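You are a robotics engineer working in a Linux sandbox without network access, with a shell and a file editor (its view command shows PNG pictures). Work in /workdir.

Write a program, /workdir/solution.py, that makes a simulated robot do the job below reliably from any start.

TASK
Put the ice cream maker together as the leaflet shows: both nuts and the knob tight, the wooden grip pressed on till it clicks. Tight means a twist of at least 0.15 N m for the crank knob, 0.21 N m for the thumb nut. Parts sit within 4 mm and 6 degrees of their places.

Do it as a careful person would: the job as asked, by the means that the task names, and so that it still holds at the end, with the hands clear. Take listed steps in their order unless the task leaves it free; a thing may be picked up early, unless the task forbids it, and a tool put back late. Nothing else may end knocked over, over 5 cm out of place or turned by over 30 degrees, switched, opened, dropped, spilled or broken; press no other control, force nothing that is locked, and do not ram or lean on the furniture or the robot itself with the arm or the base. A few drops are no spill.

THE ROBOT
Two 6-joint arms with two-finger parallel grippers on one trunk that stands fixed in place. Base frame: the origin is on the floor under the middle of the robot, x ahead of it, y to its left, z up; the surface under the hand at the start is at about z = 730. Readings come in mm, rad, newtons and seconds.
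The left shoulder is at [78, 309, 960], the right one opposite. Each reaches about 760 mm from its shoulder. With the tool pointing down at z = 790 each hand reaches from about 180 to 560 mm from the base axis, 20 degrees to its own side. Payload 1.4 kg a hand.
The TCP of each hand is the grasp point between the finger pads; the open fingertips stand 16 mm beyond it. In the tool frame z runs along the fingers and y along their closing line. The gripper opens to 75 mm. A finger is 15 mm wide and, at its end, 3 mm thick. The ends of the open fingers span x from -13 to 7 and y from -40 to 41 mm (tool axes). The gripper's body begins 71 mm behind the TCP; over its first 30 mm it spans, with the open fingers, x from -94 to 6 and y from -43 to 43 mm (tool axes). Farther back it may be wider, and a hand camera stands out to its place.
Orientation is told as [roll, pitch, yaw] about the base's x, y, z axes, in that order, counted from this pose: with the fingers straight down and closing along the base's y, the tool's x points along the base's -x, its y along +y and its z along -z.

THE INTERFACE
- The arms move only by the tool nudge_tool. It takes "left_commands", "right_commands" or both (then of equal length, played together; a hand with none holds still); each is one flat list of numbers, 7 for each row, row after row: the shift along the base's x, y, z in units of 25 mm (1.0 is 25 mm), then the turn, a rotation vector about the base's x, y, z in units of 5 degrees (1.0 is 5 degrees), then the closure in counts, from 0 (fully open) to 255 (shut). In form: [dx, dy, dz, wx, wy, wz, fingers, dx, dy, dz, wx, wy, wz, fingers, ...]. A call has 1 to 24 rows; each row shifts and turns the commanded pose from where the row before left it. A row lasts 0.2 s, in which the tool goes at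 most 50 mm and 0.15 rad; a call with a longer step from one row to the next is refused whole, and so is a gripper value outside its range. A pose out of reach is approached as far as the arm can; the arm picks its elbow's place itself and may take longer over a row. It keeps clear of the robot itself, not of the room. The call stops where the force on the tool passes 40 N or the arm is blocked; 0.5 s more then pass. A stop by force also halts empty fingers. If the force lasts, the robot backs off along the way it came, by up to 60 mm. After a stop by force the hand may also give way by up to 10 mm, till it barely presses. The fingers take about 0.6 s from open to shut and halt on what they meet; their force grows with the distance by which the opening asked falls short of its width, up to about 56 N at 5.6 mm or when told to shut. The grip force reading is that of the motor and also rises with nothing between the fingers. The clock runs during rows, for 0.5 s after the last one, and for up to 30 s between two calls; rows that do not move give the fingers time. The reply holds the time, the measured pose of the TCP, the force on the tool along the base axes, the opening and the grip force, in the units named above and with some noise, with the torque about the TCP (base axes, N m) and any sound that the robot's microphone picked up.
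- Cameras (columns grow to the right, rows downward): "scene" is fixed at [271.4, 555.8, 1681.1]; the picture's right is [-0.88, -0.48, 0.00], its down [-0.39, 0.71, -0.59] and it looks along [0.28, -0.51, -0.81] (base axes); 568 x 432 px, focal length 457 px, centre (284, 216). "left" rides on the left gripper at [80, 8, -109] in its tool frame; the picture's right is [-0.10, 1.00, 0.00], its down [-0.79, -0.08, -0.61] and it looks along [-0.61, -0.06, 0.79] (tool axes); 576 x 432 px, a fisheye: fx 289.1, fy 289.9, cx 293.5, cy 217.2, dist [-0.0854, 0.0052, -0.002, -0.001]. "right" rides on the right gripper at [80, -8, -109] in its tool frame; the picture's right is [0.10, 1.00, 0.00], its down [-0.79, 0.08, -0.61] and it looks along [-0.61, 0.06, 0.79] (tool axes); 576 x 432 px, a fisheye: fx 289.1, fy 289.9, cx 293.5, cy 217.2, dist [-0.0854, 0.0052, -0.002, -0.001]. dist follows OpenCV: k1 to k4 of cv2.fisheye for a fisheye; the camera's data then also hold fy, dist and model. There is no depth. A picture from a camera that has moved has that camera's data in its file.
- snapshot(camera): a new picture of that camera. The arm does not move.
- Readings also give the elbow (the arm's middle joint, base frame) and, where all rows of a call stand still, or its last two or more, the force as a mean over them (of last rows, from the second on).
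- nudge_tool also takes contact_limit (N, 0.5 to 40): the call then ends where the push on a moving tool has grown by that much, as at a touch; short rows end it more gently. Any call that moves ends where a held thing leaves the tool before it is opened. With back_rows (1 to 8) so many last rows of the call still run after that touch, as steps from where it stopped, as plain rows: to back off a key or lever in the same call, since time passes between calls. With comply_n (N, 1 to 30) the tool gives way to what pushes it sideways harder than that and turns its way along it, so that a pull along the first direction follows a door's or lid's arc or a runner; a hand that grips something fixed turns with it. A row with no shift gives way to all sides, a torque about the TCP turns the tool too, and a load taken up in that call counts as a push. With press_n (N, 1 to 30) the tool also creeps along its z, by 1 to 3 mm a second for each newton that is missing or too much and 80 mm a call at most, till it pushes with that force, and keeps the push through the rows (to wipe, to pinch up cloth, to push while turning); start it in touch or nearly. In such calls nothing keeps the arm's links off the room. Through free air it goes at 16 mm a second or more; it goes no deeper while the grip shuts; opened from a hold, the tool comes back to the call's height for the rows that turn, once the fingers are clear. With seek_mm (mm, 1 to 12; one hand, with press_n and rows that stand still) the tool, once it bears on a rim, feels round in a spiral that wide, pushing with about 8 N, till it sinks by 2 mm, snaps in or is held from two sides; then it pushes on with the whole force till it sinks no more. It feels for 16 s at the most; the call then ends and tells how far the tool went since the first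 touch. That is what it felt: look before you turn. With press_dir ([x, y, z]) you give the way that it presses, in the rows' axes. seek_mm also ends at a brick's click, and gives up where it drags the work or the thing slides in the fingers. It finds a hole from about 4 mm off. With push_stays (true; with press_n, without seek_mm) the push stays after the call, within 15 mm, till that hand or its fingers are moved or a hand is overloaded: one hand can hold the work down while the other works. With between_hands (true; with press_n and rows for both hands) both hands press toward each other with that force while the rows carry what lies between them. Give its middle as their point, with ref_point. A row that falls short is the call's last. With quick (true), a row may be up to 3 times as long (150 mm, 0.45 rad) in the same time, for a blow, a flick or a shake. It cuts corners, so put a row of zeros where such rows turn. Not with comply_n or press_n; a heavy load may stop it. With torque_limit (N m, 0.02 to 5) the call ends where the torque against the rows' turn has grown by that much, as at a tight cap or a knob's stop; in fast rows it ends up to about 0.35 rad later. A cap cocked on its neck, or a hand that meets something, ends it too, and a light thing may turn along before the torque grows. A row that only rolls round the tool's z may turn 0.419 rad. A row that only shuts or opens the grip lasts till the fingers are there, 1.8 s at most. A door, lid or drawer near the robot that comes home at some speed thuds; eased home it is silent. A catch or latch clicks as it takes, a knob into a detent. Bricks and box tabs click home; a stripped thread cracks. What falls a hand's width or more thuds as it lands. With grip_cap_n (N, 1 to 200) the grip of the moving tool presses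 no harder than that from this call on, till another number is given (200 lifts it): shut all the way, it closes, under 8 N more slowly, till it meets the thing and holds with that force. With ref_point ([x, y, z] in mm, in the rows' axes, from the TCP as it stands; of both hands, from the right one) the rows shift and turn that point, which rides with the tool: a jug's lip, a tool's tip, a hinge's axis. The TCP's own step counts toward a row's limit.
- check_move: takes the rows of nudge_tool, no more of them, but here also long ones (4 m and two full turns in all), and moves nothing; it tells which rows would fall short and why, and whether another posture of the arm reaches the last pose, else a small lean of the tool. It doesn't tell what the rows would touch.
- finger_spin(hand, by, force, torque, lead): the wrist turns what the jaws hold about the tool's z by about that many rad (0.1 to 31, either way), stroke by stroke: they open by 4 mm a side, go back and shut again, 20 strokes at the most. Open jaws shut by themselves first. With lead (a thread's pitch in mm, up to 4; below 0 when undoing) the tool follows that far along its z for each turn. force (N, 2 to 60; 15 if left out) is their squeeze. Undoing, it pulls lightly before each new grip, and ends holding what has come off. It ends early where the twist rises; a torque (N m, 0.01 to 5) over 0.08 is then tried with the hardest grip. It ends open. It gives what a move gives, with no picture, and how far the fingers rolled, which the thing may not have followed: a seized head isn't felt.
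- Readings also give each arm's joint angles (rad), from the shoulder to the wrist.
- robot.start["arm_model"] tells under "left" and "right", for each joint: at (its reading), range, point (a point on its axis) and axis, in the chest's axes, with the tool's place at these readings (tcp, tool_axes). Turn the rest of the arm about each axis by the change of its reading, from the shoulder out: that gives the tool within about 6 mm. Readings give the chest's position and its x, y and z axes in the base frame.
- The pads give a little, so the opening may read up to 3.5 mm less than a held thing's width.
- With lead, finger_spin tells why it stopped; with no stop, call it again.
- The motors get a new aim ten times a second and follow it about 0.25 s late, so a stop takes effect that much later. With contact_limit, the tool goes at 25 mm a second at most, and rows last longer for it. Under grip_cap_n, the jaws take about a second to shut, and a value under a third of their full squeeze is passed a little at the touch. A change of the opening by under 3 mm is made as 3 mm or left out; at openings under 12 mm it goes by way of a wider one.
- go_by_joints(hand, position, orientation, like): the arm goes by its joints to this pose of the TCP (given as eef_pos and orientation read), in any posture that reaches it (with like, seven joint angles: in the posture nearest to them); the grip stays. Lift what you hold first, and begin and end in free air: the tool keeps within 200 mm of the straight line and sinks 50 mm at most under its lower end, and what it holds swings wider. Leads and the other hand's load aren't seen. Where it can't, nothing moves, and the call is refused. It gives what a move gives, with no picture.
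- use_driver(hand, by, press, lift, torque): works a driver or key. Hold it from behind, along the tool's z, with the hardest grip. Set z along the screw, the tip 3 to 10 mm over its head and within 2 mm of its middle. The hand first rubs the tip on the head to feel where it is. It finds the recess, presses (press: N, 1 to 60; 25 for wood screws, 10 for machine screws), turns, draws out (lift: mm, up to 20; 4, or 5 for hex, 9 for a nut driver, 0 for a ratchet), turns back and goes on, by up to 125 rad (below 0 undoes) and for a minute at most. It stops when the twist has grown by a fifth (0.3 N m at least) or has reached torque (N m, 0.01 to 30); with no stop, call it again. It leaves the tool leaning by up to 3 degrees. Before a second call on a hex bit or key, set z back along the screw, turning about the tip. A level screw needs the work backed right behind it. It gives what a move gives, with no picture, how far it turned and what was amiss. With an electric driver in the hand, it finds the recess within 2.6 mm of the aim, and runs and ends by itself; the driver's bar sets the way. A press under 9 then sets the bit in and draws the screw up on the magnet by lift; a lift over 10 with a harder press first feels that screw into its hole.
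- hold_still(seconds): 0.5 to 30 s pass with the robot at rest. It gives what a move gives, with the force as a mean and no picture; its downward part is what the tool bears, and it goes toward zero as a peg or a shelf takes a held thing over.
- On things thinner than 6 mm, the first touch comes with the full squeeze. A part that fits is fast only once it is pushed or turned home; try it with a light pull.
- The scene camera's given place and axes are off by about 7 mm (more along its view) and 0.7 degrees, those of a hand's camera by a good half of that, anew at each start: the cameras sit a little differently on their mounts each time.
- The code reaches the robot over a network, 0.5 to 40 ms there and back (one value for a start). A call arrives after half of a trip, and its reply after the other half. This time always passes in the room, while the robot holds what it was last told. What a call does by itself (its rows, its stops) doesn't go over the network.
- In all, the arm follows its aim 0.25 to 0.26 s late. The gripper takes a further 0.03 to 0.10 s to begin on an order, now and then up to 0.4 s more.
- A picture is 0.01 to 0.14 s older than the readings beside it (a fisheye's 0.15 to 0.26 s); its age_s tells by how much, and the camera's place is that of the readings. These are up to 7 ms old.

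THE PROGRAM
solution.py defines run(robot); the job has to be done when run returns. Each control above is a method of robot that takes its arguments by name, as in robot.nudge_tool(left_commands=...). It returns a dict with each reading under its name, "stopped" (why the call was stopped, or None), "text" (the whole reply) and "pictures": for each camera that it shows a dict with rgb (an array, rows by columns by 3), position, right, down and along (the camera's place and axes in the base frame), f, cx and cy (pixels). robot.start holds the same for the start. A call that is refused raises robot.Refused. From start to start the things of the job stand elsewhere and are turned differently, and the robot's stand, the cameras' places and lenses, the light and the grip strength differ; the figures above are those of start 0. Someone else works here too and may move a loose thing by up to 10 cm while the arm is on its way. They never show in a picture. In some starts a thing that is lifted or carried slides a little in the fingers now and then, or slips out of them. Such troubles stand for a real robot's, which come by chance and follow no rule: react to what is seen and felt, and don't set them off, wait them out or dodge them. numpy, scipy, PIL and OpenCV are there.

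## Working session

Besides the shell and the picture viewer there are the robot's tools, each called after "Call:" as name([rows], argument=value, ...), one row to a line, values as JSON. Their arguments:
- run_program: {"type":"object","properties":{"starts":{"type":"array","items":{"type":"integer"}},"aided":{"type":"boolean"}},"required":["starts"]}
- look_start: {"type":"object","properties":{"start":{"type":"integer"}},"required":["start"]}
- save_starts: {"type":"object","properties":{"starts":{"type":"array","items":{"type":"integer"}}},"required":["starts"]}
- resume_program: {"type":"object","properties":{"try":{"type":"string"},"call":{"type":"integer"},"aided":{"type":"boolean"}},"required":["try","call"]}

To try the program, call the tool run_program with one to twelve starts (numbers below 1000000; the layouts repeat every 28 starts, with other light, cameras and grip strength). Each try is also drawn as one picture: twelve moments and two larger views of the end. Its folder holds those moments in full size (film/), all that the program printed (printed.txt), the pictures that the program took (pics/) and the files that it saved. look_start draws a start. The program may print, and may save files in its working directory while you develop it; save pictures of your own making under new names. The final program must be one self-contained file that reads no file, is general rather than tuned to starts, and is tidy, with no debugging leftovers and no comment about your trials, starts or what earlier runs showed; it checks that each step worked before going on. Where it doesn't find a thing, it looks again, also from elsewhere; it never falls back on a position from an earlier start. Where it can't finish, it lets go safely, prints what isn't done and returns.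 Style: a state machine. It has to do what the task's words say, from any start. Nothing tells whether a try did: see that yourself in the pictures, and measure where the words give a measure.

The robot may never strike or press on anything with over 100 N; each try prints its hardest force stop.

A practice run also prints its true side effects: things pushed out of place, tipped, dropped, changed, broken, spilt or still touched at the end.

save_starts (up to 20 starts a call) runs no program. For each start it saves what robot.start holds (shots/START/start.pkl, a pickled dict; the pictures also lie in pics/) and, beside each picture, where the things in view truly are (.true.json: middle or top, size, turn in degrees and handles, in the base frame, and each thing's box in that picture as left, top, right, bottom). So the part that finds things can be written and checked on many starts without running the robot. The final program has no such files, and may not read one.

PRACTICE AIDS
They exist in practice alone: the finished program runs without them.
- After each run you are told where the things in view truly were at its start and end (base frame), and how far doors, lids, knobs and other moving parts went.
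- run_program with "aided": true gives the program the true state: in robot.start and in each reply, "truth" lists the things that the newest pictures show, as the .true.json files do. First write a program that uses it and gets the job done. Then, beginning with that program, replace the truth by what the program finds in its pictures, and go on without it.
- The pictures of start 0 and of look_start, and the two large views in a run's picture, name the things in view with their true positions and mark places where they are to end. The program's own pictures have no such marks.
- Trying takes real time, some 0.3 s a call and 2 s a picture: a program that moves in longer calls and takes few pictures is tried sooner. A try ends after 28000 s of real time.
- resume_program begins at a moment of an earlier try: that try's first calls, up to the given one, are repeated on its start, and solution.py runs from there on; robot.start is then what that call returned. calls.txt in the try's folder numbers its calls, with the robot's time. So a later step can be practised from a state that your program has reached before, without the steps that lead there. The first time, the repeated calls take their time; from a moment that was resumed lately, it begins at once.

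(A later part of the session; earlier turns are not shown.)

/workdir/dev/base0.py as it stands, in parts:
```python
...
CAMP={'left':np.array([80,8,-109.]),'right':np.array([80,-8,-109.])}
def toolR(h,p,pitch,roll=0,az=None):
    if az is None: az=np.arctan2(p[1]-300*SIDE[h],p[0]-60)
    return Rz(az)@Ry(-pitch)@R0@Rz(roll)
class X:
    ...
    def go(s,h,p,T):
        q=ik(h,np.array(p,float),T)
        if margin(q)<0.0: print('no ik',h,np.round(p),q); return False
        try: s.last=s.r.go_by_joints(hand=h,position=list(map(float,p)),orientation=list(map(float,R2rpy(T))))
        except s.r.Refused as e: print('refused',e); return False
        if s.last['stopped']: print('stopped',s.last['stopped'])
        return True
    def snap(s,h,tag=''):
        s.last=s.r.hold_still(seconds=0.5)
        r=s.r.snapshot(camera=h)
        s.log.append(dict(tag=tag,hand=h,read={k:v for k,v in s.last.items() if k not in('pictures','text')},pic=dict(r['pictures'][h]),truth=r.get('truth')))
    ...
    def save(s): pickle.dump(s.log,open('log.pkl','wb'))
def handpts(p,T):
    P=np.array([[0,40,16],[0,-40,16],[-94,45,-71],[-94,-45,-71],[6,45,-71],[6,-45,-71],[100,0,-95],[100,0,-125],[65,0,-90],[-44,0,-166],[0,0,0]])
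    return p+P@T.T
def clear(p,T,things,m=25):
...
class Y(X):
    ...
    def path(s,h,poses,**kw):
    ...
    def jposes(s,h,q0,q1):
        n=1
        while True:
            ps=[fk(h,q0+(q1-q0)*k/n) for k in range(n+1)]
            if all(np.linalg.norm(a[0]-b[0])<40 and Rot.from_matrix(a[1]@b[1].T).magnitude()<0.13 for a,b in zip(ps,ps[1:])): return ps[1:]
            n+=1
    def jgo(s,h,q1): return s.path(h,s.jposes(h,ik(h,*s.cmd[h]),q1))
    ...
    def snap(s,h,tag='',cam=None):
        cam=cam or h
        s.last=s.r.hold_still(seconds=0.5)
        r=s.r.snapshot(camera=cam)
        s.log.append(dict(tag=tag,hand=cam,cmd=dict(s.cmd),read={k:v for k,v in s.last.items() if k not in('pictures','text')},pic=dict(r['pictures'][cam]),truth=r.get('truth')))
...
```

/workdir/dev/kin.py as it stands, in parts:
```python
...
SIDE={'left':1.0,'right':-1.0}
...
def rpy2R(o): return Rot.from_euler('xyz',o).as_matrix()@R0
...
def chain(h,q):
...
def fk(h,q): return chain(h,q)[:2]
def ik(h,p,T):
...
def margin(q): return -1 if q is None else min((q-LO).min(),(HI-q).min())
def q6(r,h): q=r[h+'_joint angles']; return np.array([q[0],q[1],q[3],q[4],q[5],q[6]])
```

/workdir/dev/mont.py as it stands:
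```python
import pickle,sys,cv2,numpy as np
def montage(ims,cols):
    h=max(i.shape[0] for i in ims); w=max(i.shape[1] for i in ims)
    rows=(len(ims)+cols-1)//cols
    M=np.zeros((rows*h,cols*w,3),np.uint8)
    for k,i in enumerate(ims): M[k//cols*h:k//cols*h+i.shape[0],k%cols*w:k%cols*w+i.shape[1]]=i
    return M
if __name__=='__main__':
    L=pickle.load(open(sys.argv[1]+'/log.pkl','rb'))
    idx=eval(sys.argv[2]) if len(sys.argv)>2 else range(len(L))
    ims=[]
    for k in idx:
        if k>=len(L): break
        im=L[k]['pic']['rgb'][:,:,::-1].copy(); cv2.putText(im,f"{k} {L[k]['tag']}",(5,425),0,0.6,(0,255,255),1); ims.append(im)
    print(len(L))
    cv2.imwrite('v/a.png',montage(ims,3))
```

```bash
cd /workdir; cat > dev/sfm.py <<'EOF'
import numpy as np, cv2, pickle, sys, scipy.sparse as sp, scipy.sparse.linalg as spl
sys.path.insert(0,'/workdir/dev')
from kin import *
def bearing(c,uv,fs=1.0):
    x=(uv[...,0]-c['cx'])/c['f']; y=(uv[...,1]-c['cy'])/c.get('fy',c['f'])
    if c.get('model')!='fisheye':
        d=np.stack([x,y,np.ones_like(x)],-1); return d/np.linalg.norm(d,axis=-1,keepdims=True)
    td=np.hypot(x,y); t=td.copy(); k=c['dist']
    for _ in range(8):
        t=t-(t*(1+k[0]*t**2+k[1]*t**4+k[2]*t**6+k[3]*t**8)-td)/(1+3*k[0]*t**2+5*k[1]*t**4+7*k[2]*t**6+9*k[3]*t**8)
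    s=np.sin(t)/np.maximum(td,1e-9)
    return np.stack([x*s,y*s,np.cos(t)],-1)
def camR(c):
    M=np.stack([c['right'],c['down'],c['along']],1); u,_,v=np.linalg.svd(M); return u@v
def handmask(h):
    m=np.zeros((432,576),np.uint8); cv2.circle(m,(293,217),275,255,-1)
    P=np.array([[218,160],[205,165],[90,285],[90,320],[150,400],[170,432],[410,432],[420,380],[478,315],[470,280],[375,172],[360,180],[353,345],[292,345],[290,312],[213,308]])
    if h=='left': P[:,0]=582-P[:,0]
    cv2.fillPoly(m,[P],0); return cv2.erode(m,np.ones((7,7)))
def skew(v):
    S=np.zeros(v.shape[:-1]+(3,3)); S[...,0,1]=-v[...,2];S[...,0,2]=v[...,1];S[...,1,0]=v[...,2];S[...,1,2]=-v[...,0];S[...,2,0]=-v[...,1];S[...,2,1]=v[...,0]; return S
def main(run):
    L=pickle.load(open(run+'/log.pkl','rb')); L=[l for l in L if l['hand']!='scene']; n=len(L)
    sift=cv2.SIFT_create(1500,contrastThreshold=0.02,enable_precise_upscale=True)
    F=[]
    for l in L:
        g=cv2.cvtColor(l['pic']['rgb'],cv2.COLOR_RGB2GRAY); g=(255*(g/255.)**0.7).astype(np.uint8)
        k,d=sift.detectAndCompute(g,handmask(l['hand'])); uv=np.array([a.pt for a in k]); d=np.sqrt(d/d.sum(1,keepdims=True))
        F.append((uv,bearing(l['pic'],uv),d))
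    C=np.array([l['pic']['position'] for l in L]); R=np.array([camR(l['pic']) for l in L])
    print('feat',np.mean([len(f[0]) for f in F]))
    off=np.cumsum([0]+[len(f[0]) for f in F]); E=[]
    for i in range(n):
        for j in range(i):
            S=F[i][2]@F[j][2].T; a=S.argmax(1); b=S.argmax(0); ii=np.arange(len(a)); s1=S[ii,a].copy(); S[ii,a]=-1; s2=S.max(1)
            ok=(b[a]==ii)&(np.sqrt(2-2*s1+1e-6)<0.78*np.sqrt(2-2*s2))
            ii=ii[ok]; jj=a[ok]
            if len(ii)<15: continue
            di=F[i][1][ii]@R[i].T; dj=F[j][1][jj]@R[j].T; t=C[j]-C[i]; t/=np.linalg.norm(t)
            ok=abs(np.cross(di,dj)@t)<0.15; ii=ii[ok]; jj=jj[ok]
            if len(ii)<15: continue
            bi,bj=F[i][1][ii],F[j][1][jj]
            Em,inl=cv2.findEssentialMat(bi[:,:2]/bi[:,2:],bj[:,:2]/bj[:,2:],np.eye(3),cv2.USAC_ACCURATE,0.999,0.005)
            if inl is None or inl.sum()<15: continue
            inl=inl.ravel()>0; E.append(np.stack([ii[inl]+off[i],jj[inl]+off[j]],1))
    E=np.vstack(E); N=off[-1]
    from scipy.sparse.csgraph import connected_components
    _,lab=connected_components(sp.coo_matrix((np.ones(len(E)),(E[:,0],E[:,1])),shape=(N,N)),directed=False)
    cam=np.repeat(np.arange(n),np.diff(off)); B=np.vstack([f[1] for f in F]); UV=np.vstack([f[0] for f in F])
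    cnt=np.bincount(lab); keep=cnt[lab]>=3
    key=lab*n+cam; kc=np.bincount(key); keep&=kc[key]==1
    cnt=np.bincount(lab[keep],minlength=len(cnt)); keep&=cnt[lab]>=3
    cam,B,UV=cam[keep],B[keep],UV[keep]; _,pt=np.unique(lab[keep],return_inverse=True); m=pt.max()+1
    print('tracks',m,'obs',len(pt))
    D=np.einsum('nij,nj->ni',R[cam],B); A=np.eye(3)-D[:,:,None]*D[:,None]
    Hs=np.zeros((m,3,3)); gs=np.zeros((m,3)); np.add.at(Hs,pt,A+0.002*np.eye(3)); np.add.at(gs,pt,np.einsum('nij,nj->ni',A,C[cam])+0.002*(C[cam]+1000*D))
    X=np.linalg.solve(Hs,gs[...,None])[...,0]
    C0,Rr=C.copy(),R.copy()
    hand=np.array([l['hand']=='left' for l in L]).astype(int); K=np.zeros((2,4))
    for it in range(60):
        Bc=np.zeros_like(B); dB=np.zeros((len(B),3,4))
        for hh in (0,1):
            if not (hand==hh).any(): continue
            sel=hand[cam]==hh; c=L[list(hand).index(hh)]['pic']
            def bb(k):
                c2=dict(c); c2['f']=c['f']*(1+k[0]/300); c2['fy']=c['fy']*(1+k[0]/300); c2['cx']=c['cx']+k[1]; c2['cy']=c['cy']+k[2]; c2['dist']=c['dist']+[k[3]/300,0,0,0]; return bearing(c2,UV[sel])
            Bc[sel]=bb(K[hh])
            for a in range(4): dB[sel,:,a]=(bb(K[hh]+np.eye(4)[a]*0.1)-Bc[sel])/0.1
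        V=X[pt]-C[cam]; d=np.linalg.norm(V,axis=1); U=V/d[:,None]; D=np.einsum('nij,nj->ni',R[cam],Bc)
        r=(U-D)*289; e=np.linalg.norm(r,axis=1); sc=max(0.5,20*0.8**it); w=1/(1+(e/sc)**2)/max(sc,0.5)**2*1.0
        JX=(np.eye(3)-U[:,:,None]*U[:,None])/d[:,None,None]*289; JR=skew(D)*289; JK=-np.einsum('nij,njk->nik',R[cam],dB)*289
        sw=np.sqrt(w)[:,None,None]; no=len(r); rows=np.arange(no*3).reshape(no,3,1)
        def blk(J,col,nc): k=J.shape[2]; return sp.csr_matrix(((J*sw).ravel(),(np.broadcast_to(rows,J.shape).ravel(),np.broadcast_to(col[:,None,None]+np.arange(k),J.shape).ravel())),shape=(no*3,nc))
        nc=6*n+8
        Jc=blk(np.concatenate([-JX,JR],2),cam*6,nc)+blk(JK,6*n+4*hand[cam],nc); Jp=blk(JX,pt*3,3*m); rr=(r*sw[:,0]).ravel()
        Hp=np.zeros((m,3,3)); np.add.at(Hp,pt,np.einsum('nki,nkj->nij',JX*sw,JX*sw)); dm=np.zeros(m); dm[pt]=d
        Hp+=np.eye(3)*(1/(0.3*dm)**2)[:,None,None]
        Hi=sp.bsr_matrix((np.linalg.inv(Hp),np.arange(m),np.arange(m+1))); W=(Jc.T@Jp).tocsr()
        pw=np.r_[np.tile([1/15**2]*3+[1/0.1**2]*3,n),np.ones(8)/(3 if it>25 else 0.01)**2]; pr=np.r_[np.hstack([C-C0,Rot.from_matrix(R@Rr.transpose(0,2,1)).as_rotvec()]).ravel(),K.ravel()]
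        S=(Jc.T@Jc-W@Hi@W.T).toarray()+np.diag(pw); gp=Jp.T@rr; g=Jc.T@rr-W@(Hi@gp)+pw*pr
        dc=-np.linalg.solve(S,g); dp=-(Hi@(gp+W.T@dc)); X+=dp.reshape(m,3); K+=dc[6*n:].reshape(2,4); dc=dc[:6*n].reshape(n,6)
        C+=dc[:,:3]; R=Rot.from_rotvec(dc[:,3:]).as_matrix()@R
        if it%15==14: print(it,np.median(e),(e<1).mean(),K.round(2).tolist())
    ninl=np.bincount(cam[e<1],minlength=n); print(ninl)
    pickle.dump(dict(C=C,R=R,X=X,K=K,cam=cam,pt=pt,e=e,UV=UV,ninl=ninl),open(run+'/sfm.pkl','wb'))
if __name__=='__main__': main(sys.argv[1])
EOF
time python3 dev/sfm.py runs/006_start4
```

```text
feat 742.25
tracks 2331 obs 14341
14 0.3917729842320918 0.7871138693257095 [[0.0, 0.0, 0.0, -0.0], [0.0, 0.0, 0.0, 0.0]]
29 0.3218082345925515 0.7821630290774702 [[0.33, 0.58, 0.51, -0.11], [0.35, 0.46, 0.4, -0.07]]
44 0.31964213331166574 0.7820235687887874 [[0.34, 0.61, 0.53, -0.11], [0.37, 0.49, 0.42, -0.07]]
59 0.31912688322283017 0.783697092252981 [[0.34, 0.61, 0.54, -0.11], [0.37, 0.49, 0.42, -0.07]]
[167 228  28 131 262 137 242  80 136 267 154  59  74  84  84 234 231 289
 211 212 272 150 121 208 125 293 220 269 173 203 199 189  29 133 256 295
 123 142 294 103 194 105   5 149 233  89 271 224 121 167 103  18  45  25
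  28 142  79 106 135 147  43  19  99 202 172 324 145 145  93 101 288 115]
real	0m15.656s
user	0m21.323s
sys	0m1.381s
```

```bash
cd /workdir; cat > dev/fit1.py <<'EOF'
import sys; sys.path.insert(0,'/workdir/dev')
from sfm import *
from scipy.optimize import least_squares
np.set_printoptions(precision=2,suppress=True,linewidth=200)
run=sys.argv[1]
L=pickle.load(open(run+'/log.pkl','rb')); L=[l for l in L if l['hand']!='scene']; S=pickle.load(open(run+'/sfm.pkl','rb'))
idx=[i for i in range(len(L)) if S['ninl'][i]>60]
Q={};M={};ERR={}
for i in idx:
    l=L[i];h=l['hand'];p=np.array(l['read'][h+'_eef_pos']);T=rpy2R(l['read'][h+'_orientation'])
    Rc=camR(l['pic']); M.setdefault(h,[]).append(np.r_[T.T@(l['pic']['position']-p),Rot.from_matrix(T.T@Rc).as_rotvec()])
for h in M: print(h,np.mean(M[h],0).round(4).tolist(),np.std(M[h],0)); M[h]=np.mean(M[h],0)
for i in idx:
    l=L[i];h=l['hand']; T=camR(l['pic'])@Rot.from_rotvec(M[h][3:]).as_matrix().T; p=l['pic']['position']-T@M[h][:3]
    Q[i]=ik(h,p,T); ERR[i]=Q[i]-ik(h,*l['cmd'][h])
def grav(h,q):
    tcp,T,P,A=chain(h,q)
    ms=[(1.2,(P[1]+P[2])/2,1),(1.0,(P[2]+P[3])/2,2),(0.4,(P[3]+P[4])/2,3),(0.35,P[4],4),(0.7,tcp+T@[-44,0,-100],5)]
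    return np.array([sum(np.cross(c-P[j],[0,0,-9.81e-3*m])@A[j] for m,c,k in ms if k>=j) for j in range(6)])
G={i:grav(L[i]['hand'],Q[i]) for i in idx}
def feats(i,mode):
    f=[np.eye(6)]
    if 'g' in mode: f.append(np.diag(G[i]))
    if 's' in mode: f.append(np.diag(np.tanh(G[i]/0.05)))
    if 'b' in mode: f.append(np.diag(np.tanh(ERR[i]/0.003)))
    if 'q' in mode: f.append(np.diag(Q[i]-[0,.5,1.6,.5,1.57,0]))
    return np.hstack(f)
def fit(mode,verbose=False):
    Fs={i:feats(i,mode) for i in idx}; k=Fs[idx[0]].shape[1]; 
    def res(x,raw=False):
        out=[]; Rg=Rot.from_rotvec(x[:3]/57.3).as_matrix(); c0=np.array([400,0,900.])
        for i in idx:
            h=L[i]['hand']; y=x[7:7+k+6] if h=='left' else x[7+k+6:]
            p,T=fk(h,Q[i]+Fs[i]@y[6:]/57.3); c=p+T@(M[h][:3]+y[:3]); Rc=T@Rot.from_rotvec(y[3:6]/57.3).as_matrix()@Rot.from_rotvec(M[h][3:]).as_matrix()
            Cs=Rg@(S['C'][i]-c0)*(1+x[6]/100)+c0+x[3:6]
            out.append(np.r_[Cs-c,Rot.from_matrix(Rg@S['R'][i]@Rc.T).as_rotvec()*57.3])
        out=np.array(out)
        if raw: return out
        pr=np.r_[np.ones(7)/30,np.tile(np.r_[[1/3]*3,[1/.3]*3,np.ones(k)/3],2)]
        return np.r_[(out/[1,1,1,.2,.2,.2]).ravel(),x*pr]
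    r=least_squares(res,np.zeros(7+2*(k+6)),loss='soft_l1',f_scale=2,max_nfev=15); x=r.x; o=res(x,True)
    print(mode,'rms',o.std(0),'med',np.median(abs(o),0))
    if verbose:
        print('glob',x[:7]); print(x[7:7+k+6].reshape(-1,6)); print(x[7+k+6:].reshape(-1,6))
    return x,o
if __name__=='__main__':
  print('raw',np.array([np.r_[S['C'][i]-L[i]['pic']['position'],Rot.from_matrix(S['R'][i]@camR(L[i]['pic']).T).as_rotvec()*57.3] for i in idx]).std(0))
  for m in ['','g','gs','gsb','gsbq']: fit(m,True)
EOF
time python3 dev/fit1.py runs/006_start4
```

```text
right [79.392, -7.6647, -107.7646, -0.532, -0.4836, 1.416] [0.59 0.71 0.3  0.   0.   0.  ]
left [79.1568, 7.765, -110.0111, -0.4949, -0.5471, 1.6024] [0.49 0.9  0.42 0.   0.   0.  ]
raw [2.58 3.12 2.8  1.13 0.62 0.39]
 rms [0.48 0.75 0.71 0.18 0.18 0.15] med [0.36 0.58 0.5  0.13 0.11 0.13]
glob [ 0.44  1.67  0.63 -5.61  2.38 -4.92 -0.06]
[[ 1.65  1.79 -6.38  0.07  0.06 -0.04]
 [ 0.4   0.96  0.5   1.11  1.62  0.52]]
[[-5.8   1.51  1.84 -0.58 -0.47 -0.03]
 [ 0.12  0.99  0.3   1.19  0.15  0.06]]
g rms [0.44 0.69 0.56 0.17 0.11 0.15] med [0.3  0.49 0.38 0.13 0.07 0.13]
glob [ 0.43  1.7   0.6  -5.99  2.26 -5.82 -0.05]
[[ 1.5   1.82 -4.88  0.02  0.13 -0.04]
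 [ 0.42  0.47 -0.95  1.12  1.59  0.52]
 [-0.    0.05  0.29  0.2   1.73 -0.  ]]
[[-5.83  1.51  3.12 -0.51 -0.4  -0.03]
 [ 0.09  0.39  0.56  0.98  0.12  0.06]
 [ 0.    0.05 -0.02  0.49  2.2   0.  ]]
gs rms [0.45 0.69 0.54 0.16 0.09 0.15] med [0.32 0.53 0.42 0.12 0.06 0.14]
glob [ 0.43  1.7   0.6  -6.    2.26 -5.97 -0.05]
[[ 1.53  1.85 -4.88 -0.    0.14 -0.04]
 [ 0.43  0.23 -0.56  0.63  1.59  0.52]
 [-0.    0.05  0.32  0.06 -0.92 -0.  ]
 [ 0.    0.23 -0.56  0.56  0.24  0.  ]]
[[-5.8   1.49  3.14 -0.51 -0.37 -0.02]
 [ 0.09  0.19  0.26  0.86  0.12  0.06]
 [-0.    0.05 -0.    0.46 -1.53  0.  ]
 [ 0.    0.19  0.26  0.11  0.29  0.  ]]
gsb rms [0.36 0.54 0.48 0.15 0.09 0.07] med [0.22 0.29 0.37 0.12 0.06 0.03]
glob [ 0.46  1.71  0.64 -5.55  2.68 -5.74 -0.13]
[[ 1.4   1.75 -5.12 -0.01  0.12 -0.04]
 [ 0.4   0.25 -0.46  0.69  1.61  0.49]
 [-0.    0.06  0.27  0.06 -0.8   0.  ]
 [ 0.    0.25 -0.46  0.52  0.23  0.  ]
 [ 0.12  0.05  0.02  0.02  0.02  0.04]]
[[-5.98  1.67  3.13 -0.52 -0.35 -0.03]
 [ 0.17  0.26  0.18  0.88  0.12  0.11]
 [ 0.    0.05  0.    0.43 -2.14  0.  ]
 [ 0.    0.26  0.18  0.11  0.25 -0.  ]
 [ 0.17  0.03 -0.    0.01  0.1   0.05]]
gsbq rms [0.38 0.54 0.42 0.15 0.08 0.07] med [0.21 0.31 0.31 0.12 0.06 0.03]
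glob [ 0.45  1.72  0.6  -5.46  2.42 -5.71 -0.1 ]
[[ 1.4   1.66 -4.97  0.    0.12 -0.04]
 [ 0.42  0.43 -0.62  0.56  1.62  0.48]
 [-0.    0.03  0.3   0.35 -1.2  -0.  ]
 [ 0.    0.43 -0.62  0.39  0.15 -0.  ]
 [ 0.12  0.05  0.02  0.03  0.02  0.04]
 [-0.04  0.35  0.22  0.34 -0.62  0.03]]
[[-5.96  1.66  3.   -0.52 -0.37 -0.03]
 [ 0.11  0.21  0.29  0.82  0.11  0.1 ]
 [-0.    0.06 -0.04  0.54 -1.83  0.  ]
 [ 0.    0.21  0.29  0.12  0.37 -0.  ]
 [ 0.17  0.02 -0.    0.01  0.1   0.04]
 [ 0.05 -0.11 -0.01  0.09  0.84 -0.03]]
real	0m16.499s
user	0m20.843s
sys	0m0.087s
```

```bash
cd /workdir; cat > dev/t.py <<'EOF'
import sys; sys.path.insert(0,'/workdir/dev')
from sfm import *
np.set_printoptions(precision=2,suppress=True,linewidth=200)
L=pickle.load(open('runs/006_start4/log.pkl','rb'))
for h in SIDE:
    A=[];b=[];rv=[];dq=[]
    for l in L:
        if l['hand']!=h: continue
        p=np.array(l['read'][h+'_eef_pos']);T=rpy2R(l['read'][h+'_orientation'])
        A.append(np.hstack([T,np.eye(3)])); b.append(l['pic']['position']-p); rv.append(Rot.from_matrix(T.T@camR(l['pic'])))
        dq.append(ik(h,p,T)-q6(l['read'],h))
    A=np.vstack(A);b=np.hstack(b); x=np.linalg.lstsq(A,b)[0]; print(h,x,(A@x-b).reshape(-1,3).std(0))
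    rv=Rot.concatenate(rv); print((rv*rv.mean().inv()).as_rotvec(degrees=True).std(0), np.degrees(np.std(dq,0)),np.degrees(np.mean(dq,0)))
for s in range(8):
    r=pickle.load(open(f'shots/{s}/start.pkl','rb'))
    o=[]
    for h in SIDE:
        c=r['pictures'][h]; p,T=np.array(r[h+'_eef_pos']),rpy2R(r[h+'_orientation'])
        o+=[T.T@(c['position']-p),(T.T@camR(c))[:,2],(T.T@camR(c))[:,0]]
    print(s,*o,c['f'],c['cx'],c['cy'],c['dist'][0])
# fingers across starts
ims=[]
for s in range(12):
    im=cv2.imread(f'shots/{s}/pics/000_right.png')[140:400,60:520]; ims.append(im)
from mont import montage
cv2.imwrite('v/a.png',montage(ims,4))
EOF
python3 dev/t.py
```

```text
left [  80.11    7.85 -109.27    0.93   -0.43    1.29] [0.16 0.16 0.14]
[0.08 0.05 0.04] [0.05 0.05 0.06 0.06 0.04 0.06] [-0.    0.    0.    0.    0.01 -0.  ]
right [  80.09   -7.84 -109.31    1.6    -0.18   -1.09] [0.17 0.17 0.15]
[0.07 0.05 0.04] [0.04 0.05 0.07 0.07 0.05 0.05] [-0.01  0.   -0.01  0.02  0.01  0.01]
0 [  79.29    7.43 -110.45] [-0.61 -0.06  0.79] [-0.1  1.   0. ] [  78.41   -8.15 -108.68] [-0.61  0.06  0.79] [ 0.1  1.  -0. ] 289.1 293.5 217.2 -0.0854
1 [  81.06    7.43 -110.38] [-0.61 -0.06  0.79] [-0.1  1.  -0. ] [  81.36   -9.03 -108.17] [-0.61  0.06  0.79] [0.1 1.  0. ] 289.1 293.5 217.2 -0.0854
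2 [  80.64    7.17 -110.44] [-0.61 -0.06  0.79] [-0.1  1.  -0. ] [  80.23   -9.48 -108.47] [-0.61  0.06  0.79] [ 0.1  1.  -0. ] 289.1 293.5 217.2 -0.0854
3 [  79.67    6.82 -110.81] [-0.61 -0.06  0.79] [-0.1  1.  -0. ] [  79.24   -9.3  -108.23] [-0.61  0.06  0.79] [ 0.1  1.  -0. ] 289.1 293.5 217.2 -0.0854
4 [  79.27    7.45 -110.59] [-0.61 -0.06  0.79] [-0.1  1.   0. ] [  78.47   -8.31 -108.22] [-0.61  0.06  0.79] [ 0.1  1.  -0. ] 289.1 293.5 217.2 -0.0854
5 [  79.17    7.13 -110.95] [-0.61 -0.06  0.79] [-0.1  1.   0. ] [  78.51   -8.08 -108.54] [-0.61  0.06  0.79] [0.1 1.  0. ] 289.1 293.5 217.2 -0.0854
6 [  80.4     8.51 -110.39] [-0.61 -0.06  0.79] [-0.1  1.   0. ] [  80.79   -7.03 -108.94] [-0.61  0.06  0.79] [ 0.1  1.  -0. ] 289.1 293.5 217.2 -0.0854
7 [  79.29    8.16 -110.22] [-0.61 -0.06  0.79] [-0.1  1.  -0. ] [  79.08   -7.51 -108.45] [-0.61  0.06  0.79] [ 0.1  1.  -0. ] 289.1 293.5 217.2 -0.0854
```

View /workdir/v/a.png

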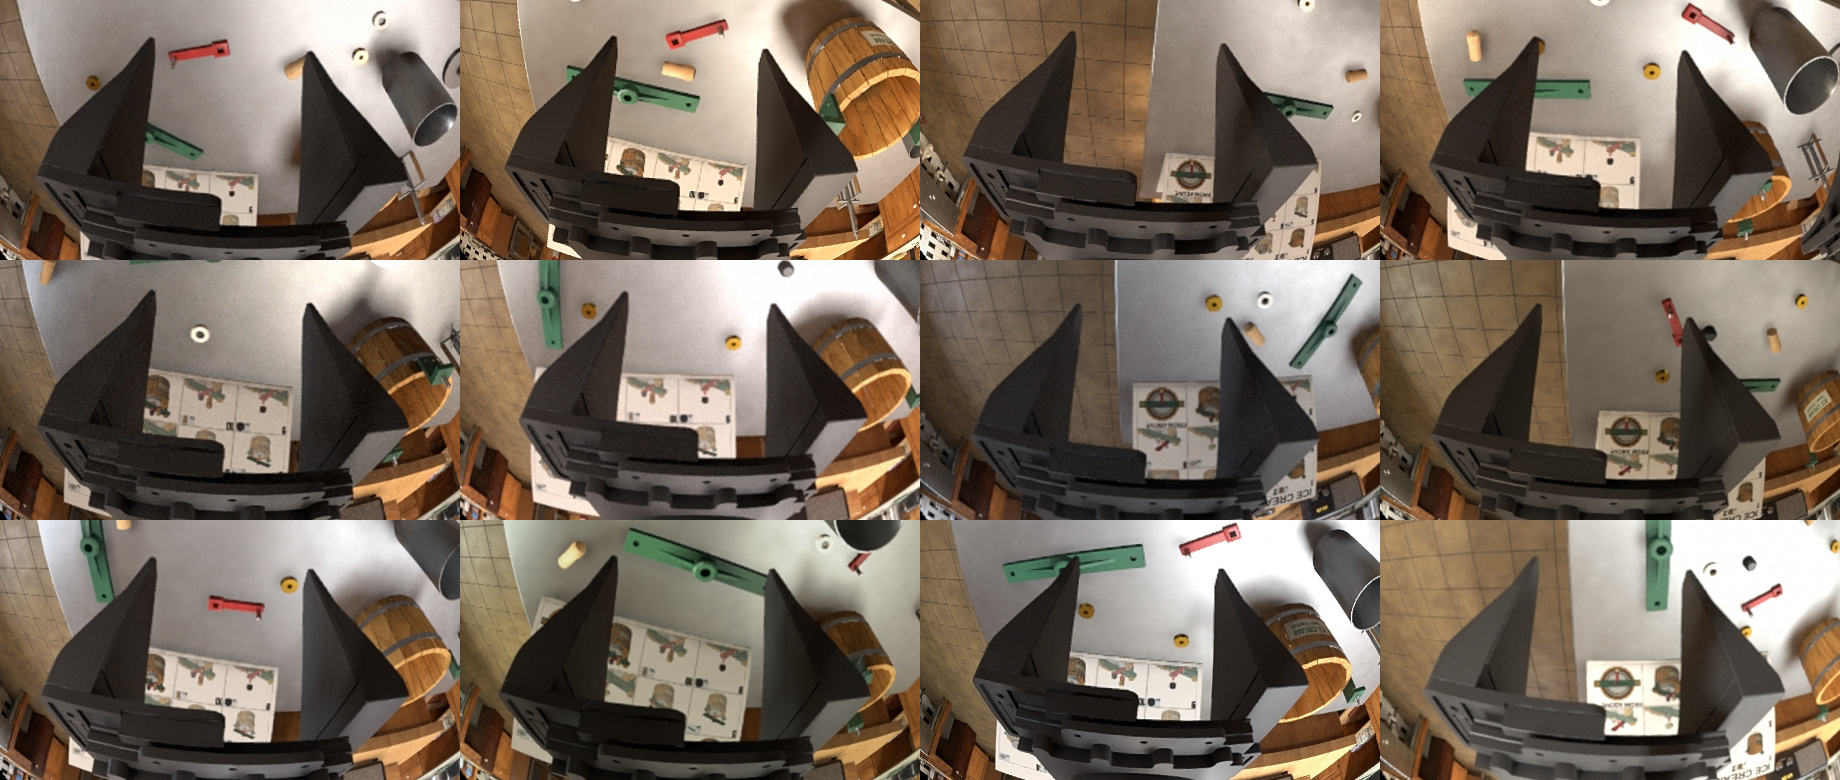

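```bash
cd /workdir; cat > dev/e3.py <<'EOF'
def run(robot):
    np.set_printoptions(precision=2,suppress=True,linewidth=200)
    x=Y(robot); things=list(robot.start['truth'])
    rng=np.random.default_rng(1)
    t0=time.time()
    def park(h):
        p=np.array([200,520*SIDE[h],1010.]); return ik(h,p,toolR(h,p,0))
    def ok(h,ps): return all(clear(a,b,things,22) and handpts(a,b)[:,0].min()>150 for a,b in ps[1:])
    def goto(h,q):
        q0=ik(h,*x.cmd[h]); ps=x.jposes(h,q0,q)
        if ok(h,ps): return x.path(h,ps)
        for k in range(30):
            p=(fk(h,q0)[0]*rng.uniform(0,1)+fk(h,q)[0]*rng.uniform(0,1)+np.array([350,300*SIDE[h],0])*0.3); p=np.array([rng.uniform(280,480),SIDE[h]*rng.uniform(100,450),rng.uniform(1000,1100)])
            qm=ik(h,p,toolR(h,p,rng.uniform(0,0.8)))
            if margin(qm)<0.05: continue
            ps=x.jposes(h,q0,qm)+x.jposes(h,qm,q)
            if ok(h,ps): return x.path(h,ps)
        return False
    for h in SIDE: x.jgo(h,park(h))
    for h in ['left','right']:
        names=['wooden tub','cream can','dasher','can lid'] if h=='left' else ['top frame','white bushing','crank','thumb nut','crank knob','wooden grip']
        for t in things:
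            if t['name'] not in names: continue
            N={'wooden tub':10,'dasher':6,'cream can':4,'can lid':3,'top frame':4,'crank':4}.get(t['name'],2); n=0
            for k in range(3000):
                if n>=N: break
                tgt=np.array(t['centre'])
                if t['name']=='dasher': tgt[2]=rng.choice([760,850,945])
                if t['name']=='wooden tub':
                    a=np.radians(t['yaw']); tgt=tgt+rng.choice([-1,0,1])*110*np.array([np.cos(a),np.sin(a),0])+[0,0,rng.choice([0,70])]
                az=np.arctan2(tgt[1]-300*SIDE[h],tgt[0]-60)+rng.uniform(-1,1)
                T=toolR(h,tgt,rng.choice([rng.uniform(-0.5,0.2),rng.uniform(0,1.3)]),rng.uniform(-1.5,1.5),az)
                a=0.657-rng.uniform(0.1,0.45); d=T@np.array([-np.sin(a),0,np.cos(a)])
                p=tgt-d*(90+k*0.1+rng.uniform(0,60))-T@CAMP[h]
                q=ik(h,p,T)
                if margin(q)<0.06 or not clear(p,T,things,22) or p[1]*SIDE[h]<-120: continue
                if goto(h,q): x.snap(h,t['name']); n+=1
        goto(h,park(h))
    # one hand seen by the other
    pl=np.array([330,60,1120.]); Tl=toolR('left',pl,1.3)
    goto('left',ik('left',pl,Tl)); n=0
    for k in range(20000):
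        if n>=6: break
        h='right'; tgt=pl+Tl@[0,0,-50]
        T=toolR(h,tgt,rng.uniform(0.3,1.8),rng.uniform(-1.9,1.9),rng.uniform(0,2.2))
        a=0.657-0.35; d=T@np.array([-np.sin(a),0,np.cos(a)]); p=tgt-d*rng.uniform(260,320)-T@CAMP[h]; q=ik(h,p,T)
        if margin(q)<0.06 or not clear(p,T,things,22): continue
        if goto(h,q): x.snap(h,'hand'); n+=1
    print('t',time.time()-t0)
    x.save()
EOF
cat dev/kin.py dev/base0.py dev/e3.py > solution.py
```

```text
(no output)
```

Call:
run_program(starts=[1,5,10,25], aided=true)

```text
start 1: the program ran to its end; ended at 230 s after 148 calls; force stops 0; side effects: none; picture: runs/007_start1/film.png
truly, at the start (base frame, mm): wooden tub middle [386.0, 239.0, 830.0], turned -88.0 degrees; cream can middle [428.0, 446.0, 802.0], turned 165.0 degrees; dasher middle [706.0, 438.0, 842.0], turned -7.0 degrees; can lid middle [394.0, 655.0, 744.0], turned -6.0 degrees; top frame middle [541.0, -122.0, 744.0], turned 87.0 degrees; white bushing middle [368.0, -225.0, 734.0], turned -146.0 degrees; crank middle [403.0, -30.0, 748.0], turned 123.0 degrees; thumb nut middle [631.0, 299.0, 737.0], turned 93.0 degrees; thumb nut middle [330.0, -37.0, 737.0], turned -127.0 degrees; crank knob middle [331.0, -170.0, 739.0], turned -72.0 degrees; wooden grip middle [474.0, -43.0, 742.0], turned -89.0 degrees
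truly, at the end (base frame, mm): wooden tub middle [386.0, 239.0, 830.0], turned -88.0 degrees; cream can middle [428.0, 446.0, 802.0], turned 165.0 degrees; dasher middle [706.0, 438.0, 842.0], turned -7.0 degrees; can lid middle [394.0, 655.0, 744.0], turned -6.0 degrees; top frame middle [541.0, -122.0, 744.0], turned 87.0 degrees; white bushing middle [368.0, -225.0, 734.0], turned -146.0 degrees; crank middle [403.0, -30.0, 748.0], turned 123.0 degrees; thumb nut middle [631.0, 299.0, 737.0], turned 93.0 degrees; thumb nut middle [330.0, -37.0, 737.0], turned -127.0 degrees; crank knob middle [331.0, -170.0, 739.0], turned -72.0 degrees; wooden grip middle [474.0, -43.0, 742.0], turned -89.0 degrees
truly, parts that move: radio volume knob turns from 0 (shut) to 270 (open) degrees: 0 at the start, 0 to 0 on the way, 0 at the end; radio tuning knob turns from 0 (shut) to 270 (open) degrees: 0 at the start, 0 to 0 on the way, 0 at the end
t 218.00948762893677

start 5: the program ran to its end; ended at 219 s after 145 calls; force stops 0; side effects: none; picture: runs/007_start5/film.png
truly, at the start (base frame, mm): wooden tub middle [529.0, 177.0, 830.0], turned 107.0 degrees; cream can middle [310.0, 203.0, 802.0], turned 17.0 degrees; dasher middle [428.0, 406.0, 842.0], turned -169.0 degrees; can lid middle [283.0, 436.0, 744.0], turned -74.0 degrees; top frame middle [434.0, -390.0, 744.0], turned 171.0 degrees; white bushing middle [259.0, 84.0, 734.0], turned 89.0 degrees; crank middle [325.0, -195.0, 748.0], turned -119.0 degrees; thumb nut middle [518.0, -72.0, 737.0], turned 43.0 degrees; thumb nut middle [465.0, -319.0, 737.0], turned -6.0 degrees; crank knob middle [367.0, -14.0, 739.0], turned -49.0 degrees; wooden grip middle [304.0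, -290.0, 742.0], turned -30.0 degrees
truly, at the end (base frame, mm): wooden tub middle [529.0, 177.0, 830.0], turned 107.0 degrees; cream can middle [310.0, 203.0, 802.0], turned 17.0 degrees; dasher middle [428.0, 406.0, 842.0], turned -169.0 degrees; can lid middle [283.0, 436.0, 744.0], turned -74.0 degrees; top frame middle [434.0, -390.0, 744.0], turned 171.0 degrees; white bushing middle [259.0, 84.0, 734.0], turned 89.0 degrees; crank middle [325.0, -195.0, 748.0], turned -119.0 degrees; thumb nut middle [518.0, -72.0, 737.0], turned 43.0 degrees; thumb nut middle [465.0, -319.0, 737.0], turned -6.0 degrees; crank knob middle [367.0, -14.0, 739.0], turned -49.0 degrees; wooden grip middle [304.0, -290.0, 742.0], turned -30.0 degrees
t 223.47734475135803

start 10: the program ran to its end; ended at 222 s after 147 calls; force stops 0; side effects: none; picture: runs/007_start10/film.png
truly, at the start (base frame, mm): wooden tub middle [547.0, 207.0, 830.0], turned -83.0 degrees; cream can middle [353.0, 247.0, 802.0], turned -122.0 degrees; dasher middle [494.0, 451.0, 842.0], turned -103.0 degrees; can lid middle [300.0, 462.0, 744.0], turned -176.0 degrees; top frame middle [417.0, -206.0, 744.0], turned -79.0 degrees; white bushing middle [281.0, 10.0, 734.0], turned -147.0 degrees; crank middle [359.0, 11.0, 748.0], turned -62.0 degrees; thumb nut middle [560.0, -7.0, 737.0], turned 140.0 degrees; thumb nut middle [505.0, -180.0, 737.0], turned 24.0 degrees; crank knob middle [275.0, -307.0, 739.0], turned 31.0 degrees; wooden grip middle [288.0, -119.0, 742.0], turned -24.0 degrees
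truly, at the end (base frame, mm): wooden tub middle [547.0, 207.0, 830.0], turned -83.0 degrees; cream can middle [353.0, 247.0, 802.0], turned -122.0 degrees; dasher middle [494.0, 451.0, 842.0], turned -103.0 degrees; can lid middle [300.0, 462.0, 744.0], turned -176.0 degrees; top frame middle [417.0, -206.0, 744.0], turned -79.0 degrees; white bushing middle [281.0, 10.0, 734.0], turned -147.0 degrees; crank middle [359.0, 11.0, 748.0], turned -62.0 degrees; thumb nut middle [560.0, -7.0, 737.0], turned 140.0 degrees; thumb nut middle [505.0, -180.0, 737.0], turned 24.0 degrees; crank knob middle [275.0, -307.0, 739.0], turned 31.0 degrees; wooden grip middle [288.0, -119.0, 742.0], turned -24.0 degrees
t 221.63433957099915

start 25: the program ran to its end; ended at 208 s after 150 calls; force stops 0; side effects: none; picture: runs/007_start25/film.png
truly, at the start (base frame, mm): wooden tub middle [539.0, 132.0, 830.0], turned -172.0 degrees; cream can middle [310.0, 383.0, 802.0], turned -51.0 degrees; dasher middle [487.0, 441.0, 842.0], turned -174.0 degrees; can lid middle [327.0, 81.0, 744.0], turned 178.0 degrees; top frame middle [514.0, -291.0, 744.0], turned -11.0 degrees; white bushing middle [519.0, -171.0, 734.0], turned -89.0 degrees; crank middle [432.0, -190.0, 748.0], turned 153.0 degrees; thumb nut middle [275.0, -42.0, 737.0], turned -43.0 degrees; thumb nut middle [387.0, -82.0, 737.0], turned -145.0 degrees; crank knob middle [333.0, -95.0, 739.0], turned 36.0 degrees; wooden grip middle [307.0, -239.0, 742.0], turned -64.0 degrees
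truly, at the end (base frame, mm): wooden tub middle [539.0, 132.0, 830.0], turned -172.0 degrees; cream can middle [310.0, 383.0, 802.0], turned -51.0 degrees; dasher middle [487.0, 441.0, 842.0], turned -174.0 degrees; can lid middle [327.0, 81.0, 744.0], turned 178.0 degrees; top frame middle [514.0, -291.0, 744.0], turned -11.0 degrees; white bushing middle [519.0, -171.0, 734.0], turned -89.0 degrees; crank middle [432.0, -190.0, 748.0], turned 153.0 degrees; thumb nut middle [275.0, -42.0, 737.0], turned -43.0 degrees; thumb nut middle [387.0, -82.0, 737.0], turned -145.0 degrees; crank knob middle [333.0, -95.0, 739.0], turned 36.0 degrees; wooden grip middle [307.0, -239.0, 742.0], turned -64.0 degrees
truly, parts that move: radio volume knob turns from 0 (shut) to 270 (open) degrees: 0 at the start, 0 to 0 on the way, 0 at the end; radio tuning knob turns from 0 (shut) to 270 (open) degrees: 0 at the start, 0 to 0 on the way, 0 at the end
t 208.75169730186462
```

```bash
cd /workdir; ls runs
```

```text
002_start1
004_start4
005_start4
006_start4
007_start1
007_start10
007_start25
007_start5
```

```bash
cd /workdir; for s in 1 5 10 25; do python3 dev/sfm.py runs/007_start$s | tail -3; done; python3 dev/mont.py runs/007_start1 'range(0,12)'
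```

```text
[223 105 135 189 121 203 109 129 127 101  31   5  30  80 151 181 190 145
 100 153  43   0   5  63 153 114  67  96 178 128 101  76  90  54  67 160
   0 116 111  61  37  84  97  56  43  98  96]
[ 78  19  83  75  26  80  51  78  70 111  19   3   5   0  65   0  21 145
 125 138   0   0   0  79  76  10 141   0   0  80  69 122  25 113  22  42
  63 113  96  73 117 215 240 233 194 228 174]
[153 179  36  76 111 140 165 137 108  38  74  19  85   1 145  34  37  86
  99  92  54   9   1  85  52  58  88  80   0 137   6 114   0  43  87  29
  18   6   0 118  17 184 237 105 193 175 169]
[131 248 203 205 127 115 164 135 164 263  89  75  51  85 171 260 263 121
 177 221 125  93  35 151 120  65  58  57  88 145  68  29  36  10  14  45
 136 232 209 262 250 281   6   7 149 266   7]
47
```

View /workdir/v/a.png

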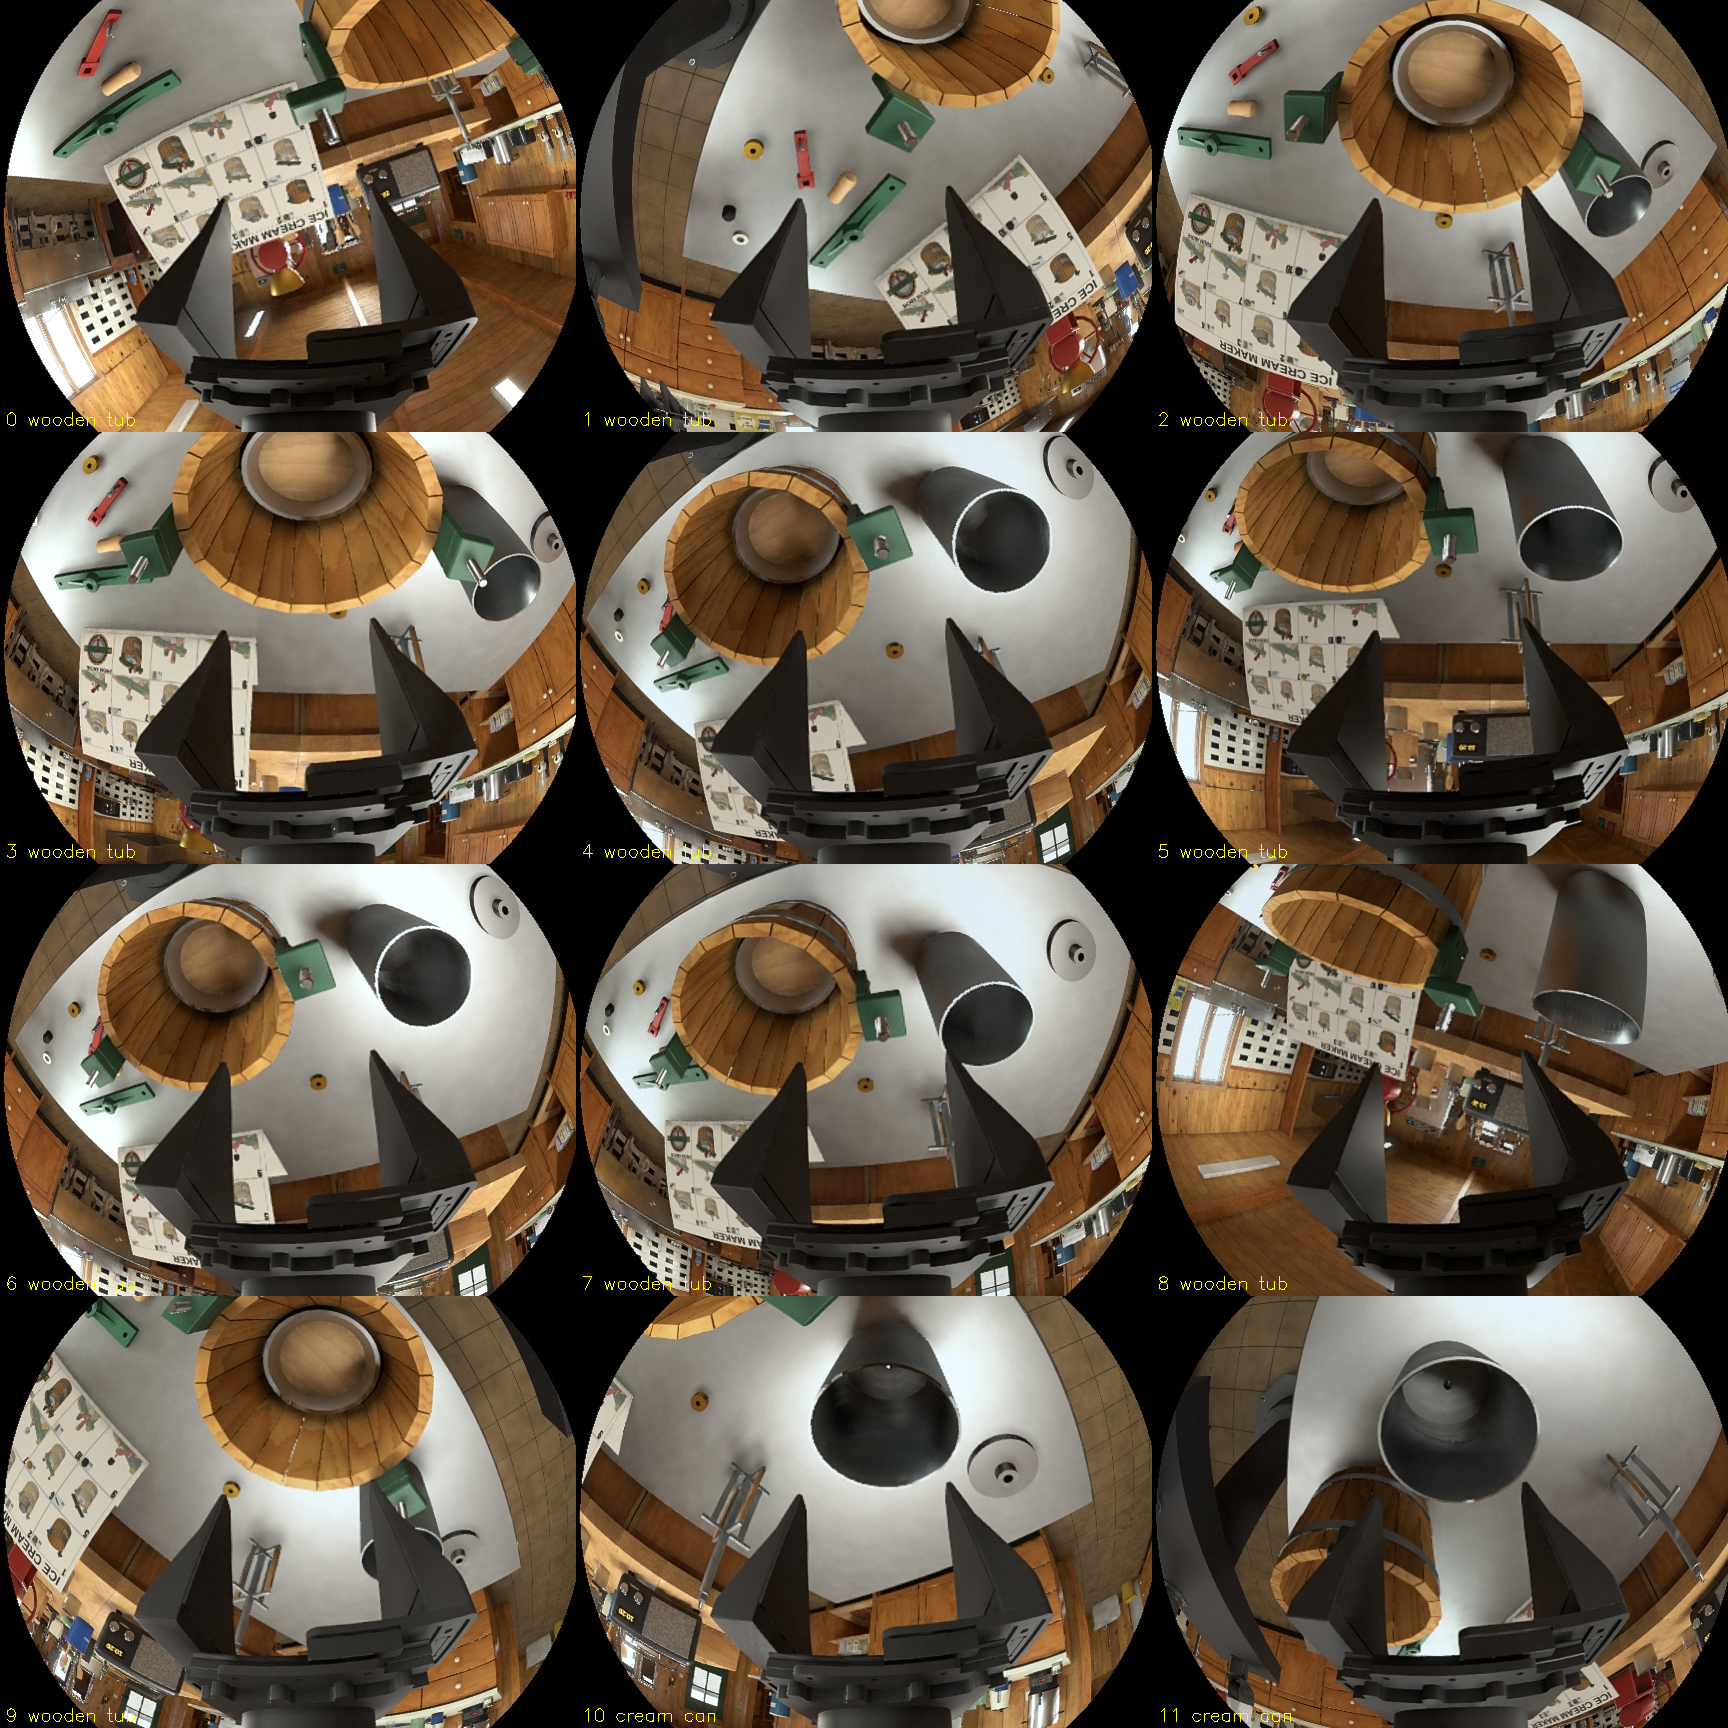

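```bash
cd /workdir; python3 dev/mont.py runs/007_start10 '[14,15,16,17,18,19,20,21,22,41,43,45]'
```

```text
47
```

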